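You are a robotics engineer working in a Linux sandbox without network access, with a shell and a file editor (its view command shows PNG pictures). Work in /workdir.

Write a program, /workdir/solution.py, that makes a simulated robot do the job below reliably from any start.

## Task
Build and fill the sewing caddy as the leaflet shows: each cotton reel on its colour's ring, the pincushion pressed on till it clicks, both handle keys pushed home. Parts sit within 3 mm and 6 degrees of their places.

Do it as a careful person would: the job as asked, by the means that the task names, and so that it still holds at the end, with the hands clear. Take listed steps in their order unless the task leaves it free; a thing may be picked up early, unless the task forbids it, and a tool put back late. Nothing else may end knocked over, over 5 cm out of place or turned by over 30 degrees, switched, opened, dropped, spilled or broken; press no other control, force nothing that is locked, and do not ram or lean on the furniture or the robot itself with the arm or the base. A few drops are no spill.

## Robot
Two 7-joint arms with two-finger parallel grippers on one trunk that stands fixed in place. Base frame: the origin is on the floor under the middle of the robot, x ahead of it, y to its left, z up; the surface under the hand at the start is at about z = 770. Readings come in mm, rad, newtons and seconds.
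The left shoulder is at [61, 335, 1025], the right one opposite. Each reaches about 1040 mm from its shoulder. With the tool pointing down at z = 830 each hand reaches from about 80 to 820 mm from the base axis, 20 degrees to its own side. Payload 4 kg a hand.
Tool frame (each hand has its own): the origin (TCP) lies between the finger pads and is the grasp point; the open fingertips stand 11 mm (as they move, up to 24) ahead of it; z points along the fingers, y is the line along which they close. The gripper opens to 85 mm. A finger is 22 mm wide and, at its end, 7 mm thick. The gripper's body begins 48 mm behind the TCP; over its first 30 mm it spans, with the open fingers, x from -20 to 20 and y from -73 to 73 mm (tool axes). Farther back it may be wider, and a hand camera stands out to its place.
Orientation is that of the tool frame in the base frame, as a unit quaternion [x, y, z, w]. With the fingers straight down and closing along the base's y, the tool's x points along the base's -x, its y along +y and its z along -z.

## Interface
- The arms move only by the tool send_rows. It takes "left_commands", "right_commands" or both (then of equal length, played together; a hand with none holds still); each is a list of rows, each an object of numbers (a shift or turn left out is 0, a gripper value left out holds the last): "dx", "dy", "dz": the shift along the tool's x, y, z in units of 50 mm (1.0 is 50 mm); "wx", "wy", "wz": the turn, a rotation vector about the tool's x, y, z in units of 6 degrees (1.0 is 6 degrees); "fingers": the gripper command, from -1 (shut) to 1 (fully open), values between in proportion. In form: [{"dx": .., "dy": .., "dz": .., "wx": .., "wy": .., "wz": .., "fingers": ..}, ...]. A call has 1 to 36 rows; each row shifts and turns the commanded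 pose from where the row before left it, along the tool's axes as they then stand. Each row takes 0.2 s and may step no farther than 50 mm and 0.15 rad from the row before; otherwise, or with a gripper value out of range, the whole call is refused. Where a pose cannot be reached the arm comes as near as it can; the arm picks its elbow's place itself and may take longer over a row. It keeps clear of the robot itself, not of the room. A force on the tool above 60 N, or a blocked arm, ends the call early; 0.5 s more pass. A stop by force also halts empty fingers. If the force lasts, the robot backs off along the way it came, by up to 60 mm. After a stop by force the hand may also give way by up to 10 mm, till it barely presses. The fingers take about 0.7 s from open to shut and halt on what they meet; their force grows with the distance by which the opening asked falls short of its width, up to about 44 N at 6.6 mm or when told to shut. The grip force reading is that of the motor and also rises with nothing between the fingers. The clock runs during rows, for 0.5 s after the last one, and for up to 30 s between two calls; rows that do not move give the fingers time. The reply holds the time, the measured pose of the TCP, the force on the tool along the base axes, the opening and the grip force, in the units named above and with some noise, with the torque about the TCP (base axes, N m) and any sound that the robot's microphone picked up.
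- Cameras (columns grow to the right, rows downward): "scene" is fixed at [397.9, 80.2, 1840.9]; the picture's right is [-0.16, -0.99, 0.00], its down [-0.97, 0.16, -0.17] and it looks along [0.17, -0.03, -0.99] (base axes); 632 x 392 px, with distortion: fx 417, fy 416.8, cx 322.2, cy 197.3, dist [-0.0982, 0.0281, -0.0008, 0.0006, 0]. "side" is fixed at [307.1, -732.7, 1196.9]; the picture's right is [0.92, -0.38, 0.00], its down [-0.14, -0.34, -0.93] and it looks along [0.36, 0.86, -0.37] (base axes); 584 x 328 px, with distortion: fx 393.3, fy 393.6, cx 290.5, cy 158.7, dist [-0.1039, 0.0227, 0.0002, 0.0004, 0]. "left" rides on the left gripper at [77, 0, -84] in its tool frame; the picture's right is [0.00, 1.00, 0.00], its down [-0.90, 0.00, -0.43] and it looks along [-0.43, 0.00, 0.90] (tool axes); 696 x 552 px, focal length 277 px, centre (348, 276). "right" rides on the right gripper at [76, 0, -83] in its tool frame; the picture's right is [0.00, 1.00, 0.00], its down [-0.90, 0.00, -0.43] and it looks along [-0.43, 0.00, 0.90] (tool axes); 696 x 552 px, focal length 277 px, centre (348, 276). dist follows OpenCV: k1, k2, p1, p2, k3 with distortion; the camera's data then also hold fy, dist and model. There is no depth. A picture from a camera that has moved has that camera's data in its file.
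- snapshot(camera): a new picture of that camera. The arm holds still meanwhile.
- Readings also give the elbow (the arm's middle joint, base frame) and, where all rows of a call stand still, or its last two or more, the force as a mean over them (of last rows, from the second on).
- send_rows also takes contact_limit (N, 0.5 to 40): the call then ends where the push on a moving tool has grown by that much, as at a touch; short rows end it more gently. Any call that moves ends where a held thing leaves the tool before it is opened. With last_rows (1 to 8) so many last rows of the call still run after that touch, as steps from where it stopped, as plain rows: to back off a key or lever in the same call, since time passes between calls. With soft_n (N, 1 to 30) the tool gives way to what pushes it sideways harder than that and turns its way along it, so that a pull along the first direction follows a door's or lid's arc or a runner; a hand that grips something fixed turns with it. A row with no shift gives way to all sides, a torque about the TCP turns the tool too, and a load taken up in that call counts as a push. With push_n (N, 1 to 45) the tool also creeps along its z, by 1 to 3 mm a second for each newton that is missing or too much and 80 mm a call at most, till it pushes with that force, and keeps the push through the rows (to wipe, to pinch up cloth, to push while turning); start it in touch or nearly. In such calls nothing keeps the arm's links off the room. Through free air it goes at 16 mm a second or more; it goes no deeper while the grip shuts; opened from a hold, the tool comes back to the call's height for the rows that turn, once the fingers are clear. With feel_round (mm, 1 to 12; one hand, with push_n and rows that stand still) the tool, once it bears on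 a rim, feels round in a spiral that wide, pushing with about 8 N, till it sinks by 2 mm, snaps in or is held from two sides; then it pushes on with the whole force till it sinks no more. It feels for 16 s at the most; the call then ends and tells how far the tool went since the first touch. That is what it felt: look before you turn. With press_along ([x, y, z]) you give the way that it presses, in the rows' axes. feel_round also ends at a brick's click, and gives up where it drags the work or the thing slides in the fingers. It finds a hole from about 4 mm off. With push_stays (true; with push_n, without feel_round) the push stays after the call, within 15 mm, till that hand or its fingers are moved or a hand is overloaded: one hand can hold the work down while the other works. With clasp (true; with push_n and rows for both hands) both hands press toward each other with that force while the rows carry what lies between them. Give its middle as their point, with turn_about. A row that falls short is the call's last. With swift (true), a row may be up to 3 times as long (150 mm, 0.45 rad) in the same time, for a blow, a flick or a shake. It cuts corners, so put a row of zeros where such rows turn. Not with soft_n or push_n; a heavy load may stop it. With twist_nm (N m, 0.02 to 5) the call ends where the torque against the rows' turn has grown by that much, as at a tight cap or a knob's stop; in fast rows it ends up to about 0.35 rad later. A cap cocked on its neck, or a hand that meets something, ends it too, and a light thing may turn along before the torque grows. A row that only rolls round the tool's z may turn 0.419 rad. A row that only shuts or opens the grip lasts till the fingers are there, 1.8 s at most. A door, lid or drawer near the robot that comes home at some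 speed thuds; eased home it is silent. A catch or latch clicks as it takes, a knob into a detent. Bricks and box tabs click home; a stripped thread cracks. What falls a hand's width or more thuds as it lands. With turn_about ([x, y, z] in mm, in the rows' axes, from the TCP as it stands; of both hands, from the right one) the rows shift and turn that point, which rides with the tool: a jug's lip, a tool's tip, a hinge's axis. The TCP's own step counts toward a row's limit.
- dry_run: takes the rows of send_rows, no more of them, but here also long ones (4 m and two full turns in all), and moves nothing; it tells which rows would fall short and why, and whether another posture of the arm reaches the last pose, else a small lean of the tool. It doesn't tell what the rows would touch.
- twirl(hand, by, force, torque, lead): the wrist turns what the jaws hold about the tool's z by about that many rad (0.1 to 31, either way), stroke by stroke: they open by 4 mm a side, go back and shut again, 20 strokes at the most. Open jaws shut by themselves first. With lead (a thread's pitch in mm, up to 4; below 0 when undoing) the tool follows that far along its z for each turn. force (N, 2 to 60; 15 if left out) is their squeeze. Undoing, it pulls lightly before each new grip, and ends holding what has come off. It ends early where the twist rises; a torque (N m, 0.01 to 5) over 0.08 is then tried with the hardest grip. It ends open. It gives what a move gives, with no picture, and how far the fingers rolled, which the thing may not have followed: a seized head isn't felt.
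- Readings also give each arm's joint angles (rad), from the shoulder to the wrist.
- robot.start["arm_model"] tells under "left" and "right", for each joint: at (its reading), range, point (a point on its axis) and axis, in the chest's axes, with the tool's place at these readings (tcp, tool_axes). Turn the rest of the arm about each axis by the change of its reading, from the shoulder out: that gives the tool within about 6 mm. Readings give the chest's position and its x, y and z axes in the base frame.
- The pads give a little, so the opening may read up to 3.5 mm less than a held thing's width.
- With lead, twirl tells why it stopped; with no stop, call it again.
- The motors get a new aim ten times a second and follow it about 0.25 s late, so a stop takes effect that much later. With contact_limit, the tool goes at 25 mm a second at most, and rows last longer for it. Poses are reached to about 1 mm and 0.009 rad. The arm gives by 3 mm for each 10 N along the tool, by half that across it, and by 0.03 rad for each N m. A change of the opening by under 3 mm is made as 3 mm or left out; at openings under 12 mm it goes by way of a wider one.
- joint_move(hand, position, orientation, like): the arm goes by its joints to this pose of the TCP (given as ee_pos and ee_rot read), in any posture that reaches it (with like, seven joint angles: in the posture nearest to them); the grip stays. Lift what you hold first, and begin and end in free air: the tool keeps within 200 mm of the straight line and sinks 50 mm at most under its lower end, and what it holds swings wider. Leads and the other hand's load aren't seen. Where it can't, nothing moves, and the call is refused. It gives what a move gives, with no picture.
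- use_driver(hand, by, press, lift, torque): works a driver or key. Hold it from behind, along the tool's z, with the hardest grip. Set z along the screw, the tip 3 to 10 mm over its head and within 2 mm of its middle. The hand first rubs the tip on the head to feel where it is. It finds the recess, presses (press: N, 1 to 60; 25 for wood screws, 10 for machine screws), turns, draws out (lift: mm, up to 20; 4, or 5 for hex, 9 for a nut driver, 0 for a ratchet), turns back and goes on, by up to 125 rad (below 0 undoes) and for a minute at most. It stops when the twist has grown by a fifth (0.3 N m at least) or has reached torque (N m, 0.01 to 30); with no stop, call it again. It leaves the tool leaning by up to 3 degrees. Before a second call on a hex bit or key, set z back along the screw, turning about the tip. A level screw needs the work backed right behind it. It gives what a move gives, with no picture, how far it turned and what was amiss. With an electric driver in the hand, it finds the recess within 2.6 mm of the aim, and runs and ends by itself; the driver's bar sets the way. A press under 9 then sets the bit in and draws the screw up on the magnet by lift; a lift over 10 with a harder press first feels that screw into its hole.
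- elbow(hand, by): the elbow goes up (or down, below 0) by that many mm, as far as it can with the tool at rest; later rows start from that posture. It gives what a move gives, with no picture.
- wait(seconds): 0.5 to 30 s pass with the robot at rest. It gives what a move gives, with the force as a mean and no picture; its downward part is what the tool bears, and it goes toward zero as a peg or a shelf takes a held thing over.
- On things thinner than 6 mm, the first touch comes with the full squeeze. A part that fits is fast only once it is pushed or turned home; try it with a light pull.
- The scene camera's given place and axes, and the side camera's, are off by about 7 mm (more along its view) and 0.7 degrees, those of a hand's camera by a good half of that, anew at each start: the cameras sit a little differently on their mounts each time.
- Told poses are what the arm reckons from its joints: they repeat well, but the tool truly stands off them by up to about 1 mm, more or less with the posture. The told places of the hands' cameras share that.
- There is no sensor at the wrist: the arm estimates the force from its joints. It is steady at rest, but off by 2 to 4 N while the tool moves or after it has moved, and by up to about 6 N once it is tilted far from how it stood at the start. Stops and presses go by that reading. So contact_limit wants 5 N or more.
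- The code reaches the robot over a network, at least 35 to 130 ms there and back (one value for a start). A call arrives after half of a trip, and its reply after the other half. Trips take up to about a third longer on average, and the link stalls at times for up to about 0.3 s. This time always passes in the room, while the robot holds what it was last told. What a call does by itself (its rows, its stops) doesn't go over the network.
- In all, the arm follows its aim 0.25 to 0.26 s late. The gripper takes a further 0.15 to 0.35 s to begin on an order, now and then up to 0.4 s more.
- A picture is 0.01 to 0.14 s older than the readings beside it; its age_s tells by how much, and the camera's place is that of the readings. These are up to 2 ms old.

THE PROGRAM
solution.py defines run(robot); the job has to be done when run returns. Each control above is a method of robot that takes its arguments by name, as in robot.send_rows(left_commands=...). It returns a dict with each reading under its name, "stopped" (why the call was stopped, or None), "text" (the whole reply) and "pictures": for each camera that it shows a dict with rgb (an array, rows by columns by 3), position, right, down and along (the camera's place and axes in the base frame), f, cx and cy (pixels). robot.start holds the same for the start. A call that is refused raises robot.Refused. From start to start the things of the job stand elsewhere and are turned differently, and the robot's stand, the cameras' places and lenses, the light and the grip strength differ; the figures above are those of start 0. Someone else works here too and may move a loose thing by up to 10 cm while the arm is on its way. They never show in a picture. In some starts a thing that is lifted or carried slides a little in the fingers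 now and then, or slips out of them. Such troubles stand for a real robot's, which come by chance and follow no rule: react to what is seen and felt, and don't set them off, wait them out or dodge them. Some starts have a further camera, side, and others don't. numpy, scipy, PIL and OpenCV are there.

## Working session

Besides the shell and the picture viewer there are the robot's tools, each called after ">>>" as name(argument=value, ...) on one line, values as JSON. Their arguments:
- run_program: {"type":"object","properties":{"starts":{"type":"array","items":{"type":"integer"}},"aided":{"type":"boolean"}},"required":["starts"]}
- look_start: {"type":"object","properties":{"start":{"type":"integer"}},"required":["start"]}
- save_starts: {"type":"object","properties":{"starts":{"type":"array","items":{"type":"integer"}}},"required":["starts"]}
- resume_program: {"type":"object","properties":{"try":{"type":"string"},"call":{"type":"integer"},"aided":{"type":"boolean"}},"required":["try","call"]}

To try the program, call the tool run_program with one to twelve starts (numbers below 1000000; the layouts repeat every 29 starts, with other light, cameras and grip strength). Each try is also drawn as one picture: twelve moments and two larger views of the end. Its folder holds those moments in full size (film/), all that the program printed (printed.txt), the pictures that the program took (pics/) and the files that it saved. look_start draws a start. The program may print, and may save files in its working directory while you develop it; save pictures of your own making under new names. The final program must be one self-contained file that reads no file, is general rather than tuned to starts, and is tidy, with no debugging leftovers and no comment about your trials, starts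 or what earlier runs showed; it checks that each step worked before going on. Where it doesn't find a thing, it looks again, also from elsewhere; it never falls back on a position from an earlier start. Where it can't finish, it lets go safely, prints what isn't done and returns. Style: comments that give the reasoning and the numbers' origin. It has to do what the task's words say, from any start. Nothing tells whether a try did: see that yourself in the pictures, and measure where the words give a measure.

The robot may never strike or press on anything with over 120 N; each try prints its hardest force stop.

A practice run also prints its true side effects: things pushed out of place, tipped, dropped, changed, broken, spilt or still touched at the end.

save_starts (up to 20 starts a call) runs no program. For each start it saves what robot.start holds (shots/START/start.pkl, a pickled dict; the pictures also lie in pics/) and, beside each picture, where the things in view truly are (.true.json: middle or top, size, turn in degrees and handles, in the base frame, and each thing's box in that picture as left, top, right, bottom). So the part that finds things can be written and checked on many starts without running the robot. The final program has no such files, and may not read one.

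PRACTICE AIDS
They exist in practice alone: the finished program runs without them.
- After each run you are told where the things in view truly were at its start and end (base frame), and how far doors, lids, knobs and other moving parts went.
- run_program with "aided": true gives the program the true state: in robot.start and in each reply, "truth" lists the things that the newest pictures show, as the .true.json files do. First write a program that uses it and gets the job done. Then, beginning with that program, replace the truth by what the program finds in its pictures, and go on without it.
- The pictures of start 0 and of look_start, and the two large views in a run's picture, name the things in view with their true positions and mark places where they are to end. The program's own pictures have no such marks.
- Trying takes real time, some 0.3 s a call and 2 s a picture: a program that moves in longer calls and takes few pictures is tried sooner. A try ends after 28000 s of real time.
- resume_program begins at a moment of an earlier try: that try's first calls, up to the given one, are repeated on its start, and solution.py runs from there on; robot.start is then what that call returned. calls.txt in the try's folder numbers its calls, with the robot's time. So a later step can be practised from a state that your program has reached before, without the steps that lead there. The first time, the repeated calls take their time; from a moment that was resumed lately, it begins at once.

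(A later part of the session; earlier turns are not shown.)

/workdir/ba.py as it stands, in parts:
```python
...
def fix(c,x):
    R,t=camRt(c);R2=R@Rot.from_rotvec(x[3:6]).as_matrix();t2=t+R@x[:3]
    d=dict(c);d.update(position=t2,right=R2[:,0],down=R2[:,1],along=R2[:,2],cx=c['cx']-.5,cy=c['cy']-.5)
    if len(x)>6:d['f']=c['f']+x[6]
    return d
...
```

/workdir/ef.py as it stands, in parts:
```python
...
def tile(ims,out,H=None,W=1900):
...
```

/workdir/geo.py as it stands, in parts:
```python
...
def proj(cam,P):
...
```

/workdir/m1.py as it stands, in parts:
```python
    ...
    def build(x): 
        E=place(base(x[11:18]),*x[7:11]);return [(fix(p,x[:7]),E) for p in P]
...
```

View /workdir/tmp/a.png

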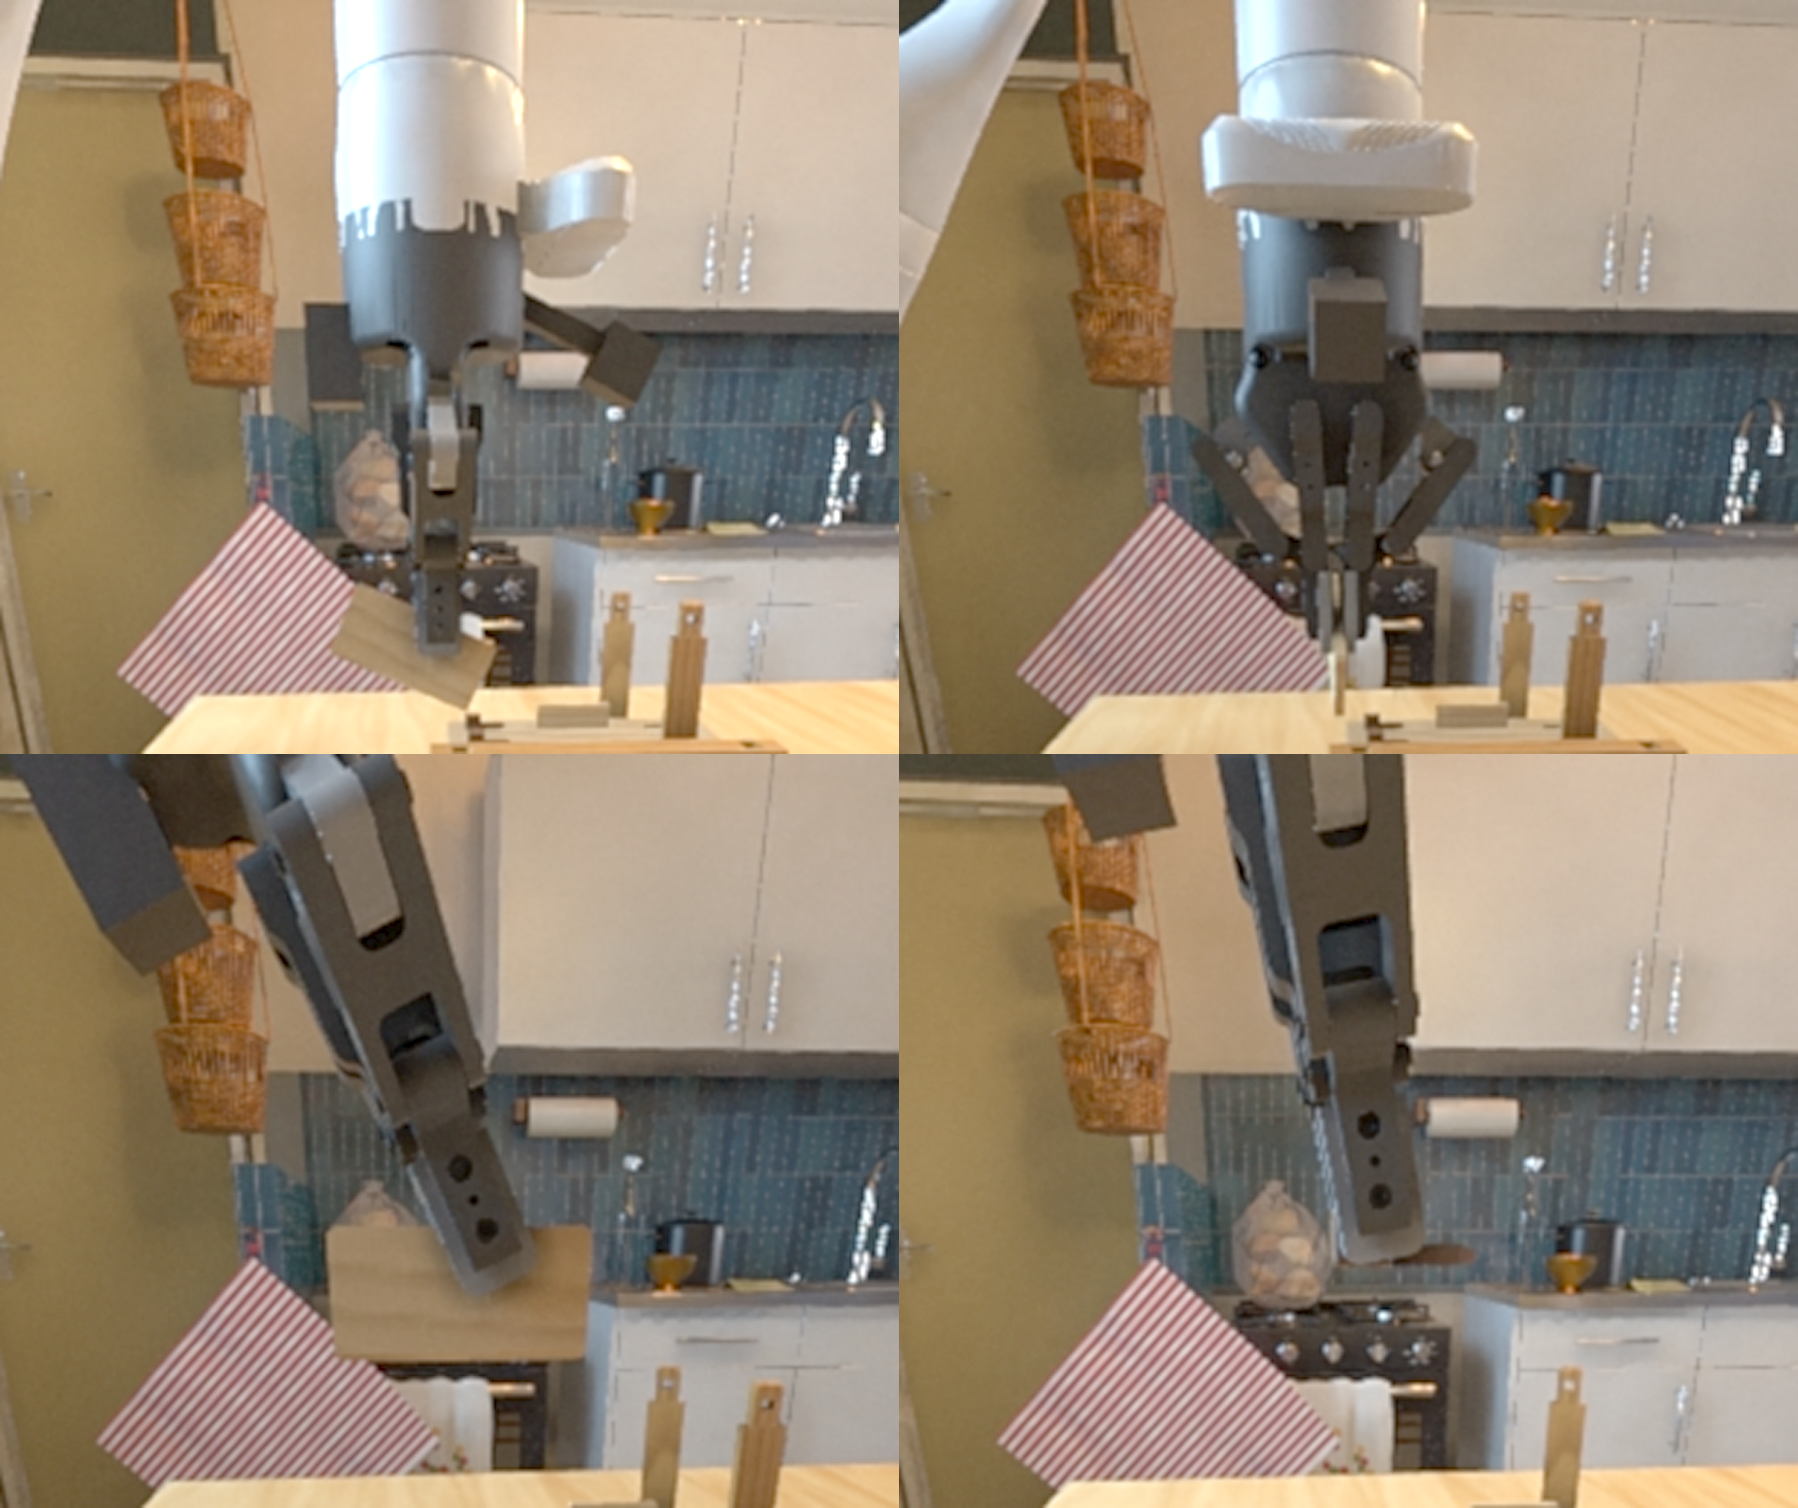

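```bash
mkdir -p /workdir/src && cd /workdir
cat > src/a_geometry.py <<'EOF'
"""Builds and fills the sewing caddy in the order of its leaflet.

Every part is known by its shape.  Its pose comes from fitting the shape's edges to the hand
cameras' pictures.  One hand carries a part, the other watches it from the side, so that the part
is lined up with its seat as it lies in the fingers at that moment.  Units: mm, degrees, newtons.
"""
import itertools
import math
from dataclasses import dataclass, field

import cv2
import numpy as np
from scipy.optimize import linear_sum_assignment
from scipy.spatial.transform import Rotation

UP = np.array([0.0, 0.0, 1.0])


class Trouble(Exception):
    """A step did not work; the message says what was seen or felt."""


# ---------------------------------------------------------------- poses (4 x 4 matrices)

def frame(x=0.0, y=0.0, z=0.0, yaw=0.0, pitch=0.0, roll=0.0):
    """A pose: turned about z, then about its new y, then about its new x."""
    pose = np.eye(4)
    pose[:3, :3] = Rotation.from_euler("ZYX", [yaw, pitch, roll], degrees=True).as_matrix()
    pose[:3, 3] = x, y, z
    return pose


def twist(step):
    """The pose that shifts by step[:3] and turns by the rotation vector step[3:] (rad)."""
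    pose = np.eye(4)
    pose[:3, :3] = Rotation.from_rotvec(step[3:]).as_matrix()
    pose[:3, 3] = step[:3]
    return pose


def inverse(pose):
    back = np.eye(4)
    back[:3, :3] = pose[:3, :3].T
    back[:3, 3] = -pose[:3, :3].T @ pose[:3, 3]
    return back


def carry(pose, points):
    return np.asarray(points, float) @ pose[:3, :3].T + pose[:3, 3]


def shifted(pose, shift):
    moved = pose.copy()
    moved[:3, 3] += shift
    return moved


def unit(vectors):
    return vectors / (np.linalg.norm(vectors, axis=-1, keepdims=True) + 1e-12)


def turn_between(a, b):
    """The rotation vector (rad, in a's axes) that takes pose a to pose b."""
    return Rotation.from_matrix(a[:3, :3].T @ b[:3, :3]).as_rotvec()


def angle_between(a, b):
    cosine = (np.sum(a[:3, :3] * b[:3, :3]) - 1) / 2
    return math.degrees(math.acos(min(1.0, max(-1.0, cosine))))


def distance(a, b):
    return float(np.linalg.norm(a[:3, 3] - b[:3, 3]))


def wrap(degrees):
    return (degrees + 180) % 360 - 180


def tool(heading, tilt, place=(0, 0, 0)):
    """A hand with its closing axis level and its camera on the side that heading names.

    With tilt 0 the fingers point straight down; a positive tilt swings them toward the heading.
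    """
    return frame(*place, yaw=heading, pitch=-tilt, roll=180)


def heading_of(pose):
    return math.degrees(math.atan2(pose[0, 1], -pose[1, 1]))


# ---------------------------------------------------------------- solids

class Solids:
    """Boxes and cylinders, for clearances and lines of sight."""

    def __init__(self, poses=(), halves=(), rounds=()):
        self.poses = np.array(poses, float).reshape(-1, 4, 4)
        self.halves = np.array(halves, float).reshape(-1, 3)
        self.rounds = np.array(rounds, bool)

    def __add__(self, other):
        return Solids(np.concatenate([self.poses, other.poses]),
                      np.concatenate([self.halves, other.halves]),
                      np.concatenate([self.rounds, other.rounds]))

    def at(self, pose):
        return Solids(pose @ self.poses, self.halves, self.rounds)

    def gap(self, points, most=40.0):
        """The least distance of the points from the solids (below 0 inside), up to most."""
        centres, axes = self.poses[:, :3, 3], self.poses[:, :3, :3]
        extents = np.einsum("nij,nj->ni", np.abs(axes), self.halves) + most
        near = np.all((centres + extents > points.min(0)) & (centres - extents < points.max(0)), 1)
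        least = most
        for i in np.flatnonzero(near):
            out = np.abs((points - centres[i]) @ axes[i])
            if self.rounds[i]:
                out[:, 0], out[:, 1] = np.hypot(out[:, 0], out[:, 1]), 0
            out -= self.halves[i]
            worst = np.maximum(np.maximum(out[:, 0], out[:, 1]), out[:, 2])
            if worst.min() < 0:
                least = min(least, worst.min())
            elif worst.min() < least:
                least = min(least, np.linalg.norm(np.maximum(out[worst < least], 0), axis=1).min())
        return float(least)

    def hide(self, eye, points, grow=-0.3):
        """Which points the solids hide from the eye; shrunk a little, none hides its own edges."""
        hidden = np.zeros(len(points), bool)
        rays = points - eye
        lengths = np.linalg.norm(rays, axis=1)
        rays = rays / lengths[:, None]
        for pose, half, is_round in zip(self.poses, self.halves + grow, self.rounds):
            offset = pose[:3, 3] - eye
            passing = np.flatnonzero(offset @ offset - (rays @ offset) ** 2 < half @ half)
            if not len(passing):
                continue
            start, ways = -offset @ pose[:3, :3], rays[passing] @ pose[:3, :3] + 1e-9
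            first, last = (-half - start) / ways, (half - start) / ways
            enter, leave = np.minimum(first, last).max(1), np.maximum(first, last).min(1)
            if is_round:
                a, b = np.sum(ways[:, :2] ** 2, 1), ways[:, :2] @ start[:2]
                root = np.sqrt(np.maximum(b * b - a * (start[:2] @ start[:2] - half[0] ** 2), 0))
                enter, leave = np.maximum(enter, (-b - root) / a), np.minimum(leave, (root - b) / a)
            hidden[passing] |= (enter < leave) & (enter > 0) & (enter < lengths[passing])
        return hidden

    def skin(self, spacing):
        """Points on the surfaces; large solids get fewer."""
        points = []
        for pose, half, is_round in zip(self.poses, self.halves, self.rounds):
            step = max(spacing, np.sort(half)[1] / 2)
            ticks = [np.linspace(-h, h, math.ceil(2 * h / step) + 1) for h in half]
            grid = np.stack(np.meshgrid(*ticks), -1).reshape(-1, 3)
            grid = grid[np.any(np.abs(grid) > half - 1e-6, 1)]
            if is_round:
                grid[:, :2] = unit(grid[:, :2]) * np.abs(grid[:, :2]).max(1, keepdims=True)
            points.append(carry(pose, grid))
        return np.vstack(points)


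def box(x0, x1, y0, y1, z0, z1):
    centre = frame((x0 + x1) / 2, (y0 + y1) / 2, (z0 + z1) / 2)
    return Solids([centre], [np.abs([x1 - x0, y1 - y0, z1 - z0]) / 2], [False])


def cylinder(radius, z0, z1, x=0.0, y=0.0):
    return Solids([frame(x, y, (z0 + z1) / 2)], [(radius, radius, (z1 - z0) / 2)], [True])


def strut(a, b, half_x, half_y, is_round=False):
    """A solid from point a to point b; its x axis stays as near to the frame's x as it can."""
    a, b = np.array(a, float), np.array(b, float)
    along = unit(b - a)
    across = unit(np.cross(along, [1, 0, 1e-6]))
    pose = np.eye(4)
    pose[:3] = np.column_stack([np.cross(across, along), across, along, (a + b) / 2])
    return Solids([pose], [(half_x, half_y, np.linalg.norm(b - a) / 2)], [is_round])


def joined(solids):
    return sum(solids, Solids())


EOF
cat > src/b_kit.py <<'EOF'
# ---------------------------------------------------------------- shapes
# An edge is a list of samples: place (3 numbers) and direction (3 numbers).

def line(a, b):
    a, b = np.array(a, float), np.array(b, float)
    length = np.linalg.norm(b - a)
    # Samples keep off the corners, where the picture's edge bends.
    trim = min(2.0, 0.3 * length) / length
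    along = np.linspace(trim, 1 - trim, max(2, round(1.6 * length ** 0.6)))[:, None]
    return np.hstack([a + along * (b - a), np.tile((b - a) / length, (len(along), 1))])


def outline(corners):
    return np.vstack([line(a, b) for a, b in zip(corners, corners[1:] + corners[:1])])


def rectangle(x0, x1, y0, y1, z):
    return outline([(x0, y0, z), (x1, y0, z), (x1, y1, z), (x0, y1, z)])


def block(x0, x1, y0, y1, z0, z1):
    posts = [line((x, y, z0), (x, y, z1)) for x in (x0, x1) for y in (y0, y1)]
    return np.vstack(posts + [rectangle(x0, x1, y0, y1, z) for z in (z0, z1)])


def circle(radius, z, x=0.0, y=0.0):
    angles = np.linspace(0, 2 * np.pi, round(8 + 1.2 * radius), endpoint=False)
    cos, sin, zero = np.cos(angles), np.sin(angles), 0 * angles
    return np.column_stack([x + radius * cos, y + radius * sin, z + zero, -sin, cos, zero])


@dataclass(eq=False)
class Shape:
    """What a thing looks like and the room it takes, in its own frame."""
    solids: Solids
    edges: list
    flanks: list = field(default_factory=list)    # round sides: (radius, z, radius, z)
    alike: list = field(default_factory=lambda: [np.eye(4)])    # turns that leave it the same

    def __post_init__(self):
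        self.edges = np.vstack(self.edges)
        self.skin = self.solids.skin(4.0)
        self.middle = (self.skin.min(0) + self.skin.max(0)) / 2

    def samples(self, pose, eye):
        """Edge samples in the room, with the outlines of round sides as the eye sees them."""
        edges = [self.edges]
        x, y, _ = carry(inverse(pose), eye)
        for r0, z0, r1, z1 in self.flanks:
            if math.hypot(x, y) > 1.2 * r0:
                for side in (-1, 1):
                    angle = math.atan2(y, x) + side * math.acos(r0 / math.hypot(x, y))
                    cos, sin = math.cos(angle), math.sin(angle)
                    edges.append(line((r0 * cos, r0 * sin, z0), (r1 * cos, r1 * sin, z1)))
        edges = np.vstack(edges)
        return carry(pose, edges[:, :3]), edges[:, 3:] @ pose[:3, :3].T


# The kit's dimensions, measured in close pictures of it.  A part's frame lies in the middle of
# its foot with z up; that of the base or of a rack in the middle of its top face.
ROUND = [frame(yaw=yaw) for yaw in range(0, 360, 10)]
TWO_WAYS = [frame(), frame(yaw=180)]

RING_X, RING_Y = (96, 48, 0, -48, -96), 47.0
POST_Y, POCKET_FLOOR, MORTISE_X, SLOT_X = -36.4, -16.0, 122.2, 36.3
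SHOULDER_Z = 120 - 26    # an upright's shoulders over the base: its length less the mortise's depth

BASE = Shape(
    box(-140, 140, -78, 78, -36, -16) + box(-140, 140, -4.1, 78, -17, 0)
    + box(-140, 140, -78, -68.7, -17, 0) + box(104, 140, -78, 0, -17, 0)
    + box(-140, -104, -78, 0, -17, 0),
    [block(-140, 140, -78, 78, -36, 0), rectangle(-104, 104, -68.7, -4.1, 0)]
    + [circle(radius, 0, x, RING_Y) for x in RING_X for radius in (20.5, 12.3)]
    + [rectangle(x - 7.2, x + 7.2, -17.3, 16.7, 0) for x in (-MORTISE_X, MORTISE_X)])

REEL_RACK = Shape(box(-110, 110, -130, 130, -24, 0), [block(-110, 110, -130, 130, -24, 0)])
WOOD_RACK = Shape(
    box(-100, 100, -130, 130, -26, 0) + box(44, 92, -86, -74, 0, 10) + box(44, 92, 74, 86, 0, 10),
    [block(-100, 100, -130, 130, -26, 0)]
    + [rectangle(x - 7.2, x + 7.2, 68, 102, 0) for x in (-70, -10)])

DIVIDER = Shape(box(-2.5, 2.5, -36.5, 36.5, 0, 36), [block(-2.5, 2.5, -36.5, 36.5, 0, 36)],
                alike=TWO_WAYS)
RIBBON = Shape(cylinder(22.2, 0, 22), [circle(22.2, 22), circle(22.2, 0), circle(5.5, 22)],
               [(21.5, 2, 21.5, 20)], ROUND)
THIMBLE = Shape(cylinder(9.6, 0, 12) + cylinder(8.2, 11, 24), [circle(9.8, 0), circle(7, 24)],
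                [(9.8, 0, 8.6, 20)], ROUND)
CUSHION = Shape(cylinder(22, 0, 28) + cylinder(19.5, 27, 40) + cylinder(13, 39, 47),
                [circle(22, 0), circle(22, 28)], [(22, 0, 22, 28)], ROUND)
PIN = Shape(cylinder(3, 0, 85), [circle(2.6, 0.5), circle(2.6, 84.5)], [(3, 2, 3, 83)], ROUND)
REEL = Shape(cylinder(15, 0, 3.5) + cylinder(14.3, 3, 47) + cylinder(15, 46.5, 50),
             [circle(15, 0), circle(15, 50), circle(14.8, 3.5), circle(15, 46.5), circle(4.5, 50)],
             [(14.3, 4, 14.3, 46)], ROUND)
UPRIGHT = Shape(
    box(-6, 6, -16, 16, 0, 120) + box(-6, 6, -10, 10, 119, 150),
    [rectangle(-6, 6, -16, 16, 0), rectangle(-4.5, 4.5, -8.5, 8.5, 150)]
    + [line((x, y, 0), (x, y, 120)) for x in (-6, 6) for y in (-16, 16)]
    + [line((x, y, 120), (x, y, 148)) for x in (-6, 6) for y in (-10, 10)]
    + [rectangle(-6, 6, 10 * side, 16 * side, 120) for side in (-1, 1)]
    + [outline([(x, -4.3, 132), (x, 4.3, 132), (x, 4.3, 138.5), (x, -4.3, 138.5)]) for x in (-6, 6)],
    alike=TWO_WAYS)
BAR = Shape(box(-148, 148, -17, 17, 0, 12),
            [block(-148, 148, -17, 17, 0, 12)]
            + [rectangle(x - 6.3, x + 6.3, -10.3, 10.3, 12) for x in (-122, 122)], alike=TWO_WAYS)
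# The key's frame lies under the middle of its head; the shank points along x.
KEY = Shape(box(-8, 8, -8, 8, 0, 15) + box(7, 28, -4, 4, 0, 6) + box(27, 32, -2.5, 2.5, 1.5, 4.5),
            [block(-8, 8, -8, 8, 0, 15), line((32, -2.5, 3), (32, 2.5, 3))]
            + [line((8, y, z), (28, y, z)) for y in (-4, 4) for z in (0, 6)])


def fingertip(width):
    """How far the fingertips stand ahead of the TCP: 11 mm open, 24 shut, on a 57.5 mm link."""
    return math.sqrt(57.5 ** 2 - (width / 2 - 5.7) ** 2) - 33


def hand_solids(width):
    """The gripper at this opening with its cameras and the wrist, in the tool frame."""
    pad, tip = width / 2, fingertip(width)
    swing = math.radians(40) - math.asin((pad - 5.7) / 57.5)
    crank = 30.6 + 31.7 * math.cos(swing - 0.12), -83.5 + 31.7 * math.sin(swing - 0.12)
    parts = [box(-15, 15, -37, 37, -100, -70), cylinder(38, -150, -95), cylinder(42, -330, -149),
             box(62, 100, -14, 14, -118, -86), box(38, 70, -8, 8, -130, -104),
             box(38, 86, -47, 47, -175, -135), box(-59, -33, -16, 16, -130, -80)]
    for side in (-1, 1):
        knuckle, elbow = (0, side * (pad + 25.5), tip - 51), (0, side * crank[0], crank[1])
        parts += [box(-11, 11, side * pad, side * (pad + 7), tip - 37.5, tip),
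                  box(-7.5, 7.5, side * (pad + 6), side * (pad + 13), tip - 45, tip - 6),
                  strut((0, side * (pad + 10), tip - 33), knuckle, 7.5, 6),
                  strut(knuckle, elbow, 13.5, 6),
                  strut(elbow, (0, side * 30.6, -83.5), 8, 6),
                  strut((0, side * (pad + 7.5), tip - 40), (0, side * 13.2, -77.5), 19.5, 6)]
    return joined(parts)


EOF
cat > dev.py <<'EOF'
# offline helpers: loads the program's parts into one namespace
import glob,pickle,sys,time,json
for _f in sorted(glob.glob('/workdir/src/[a-y]_*.py')): exec(compile(open(_f).read(),_f,'exec'))
np.set_printoptions(suppress=True,precision=2,linewidth=170)
def load(f): return pickle.load(open(f,'rb'))
from ef import tile
def gamma(im,g=.7): return np.clip((im/255.)**g*1.15*255,0,255).astype(np.uint8)
EOF
python - <<'EOF'
from dev import *
from geo import proj
from ba import fix
HE=load('tmp/he5.pkl')
ims=[]
S=np.array([480,60,1030.])
def show(c,solids,crop,s):
    im=cv2.resize(gamma(c['rgb'][crop[0]:crop[1],crop[2]:crop[3],::-1],.55),None,fx=s,fy=s,interpolation=cv2.INTER_CUBIC)
    for T,h,r in zip(solids.poses,solids.halves,solids.rounds):
        C=np.array(list(itertools.product((-1,1),repeat=3)))*h
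        if r: 
            a=np.linspace(0,6.29,20);L=[np.c_[h[0]*np.cos(a),h[0]*np.sin(a),z+0*a] for z in(-h[2],h[2])]
        else: L=[C[[i,j]] for i in range(8) for j in range(i) if bin(i^j).count('1')==1]
        for l in L:
            P=carry(T,l)
            if ((P-c['position'])@c['along']).min()<10: continue
            u=(proj(c,P)-[crop[2],crop[0]]+.5)*s-.5
            cv2.polylines(im,[u.round().astype(np.int32)],False,(0,255,255),1)
    ims.append(im)
for n,T in (('hand_side',tool(0,0,S+[0,0,-60])),('hand_front',tool(-90,0,S+[0,0,-60]))):
    d=load('runs/008_start0/%s.pkl'%n);c=fix(d['pic'],HE['r'][:7]);show(c,hand_solids(4.9).at(T),(20,250,260,440),3.6)
d=load('runs/008_start0/key_obl.pkl');c=fix(d['pic'],HE['r'][:7]);show(c,hand_solids(16).at(tool(-60,10,S+[0,0,10])),(0,230,260,440),3.6)
for f,k in (('runs/005_start0/rb1.pkl','r'),('runs/008_start0/pin_over00.pkl','r')):
    d=load(f);c=fix(d['pic'],HE[k][:7]);T=np.eye(4);T[:3,:3]=d['R'];T[:3,3]=d['p'];show(c,hand_solids(d['w']).at(T),(240,552,0,696),1.35)
tile(ims,'tmp/a.png',W=1950)
print(len(hand_solids(30).skin(4)))
EOF
```

```text
2380
```

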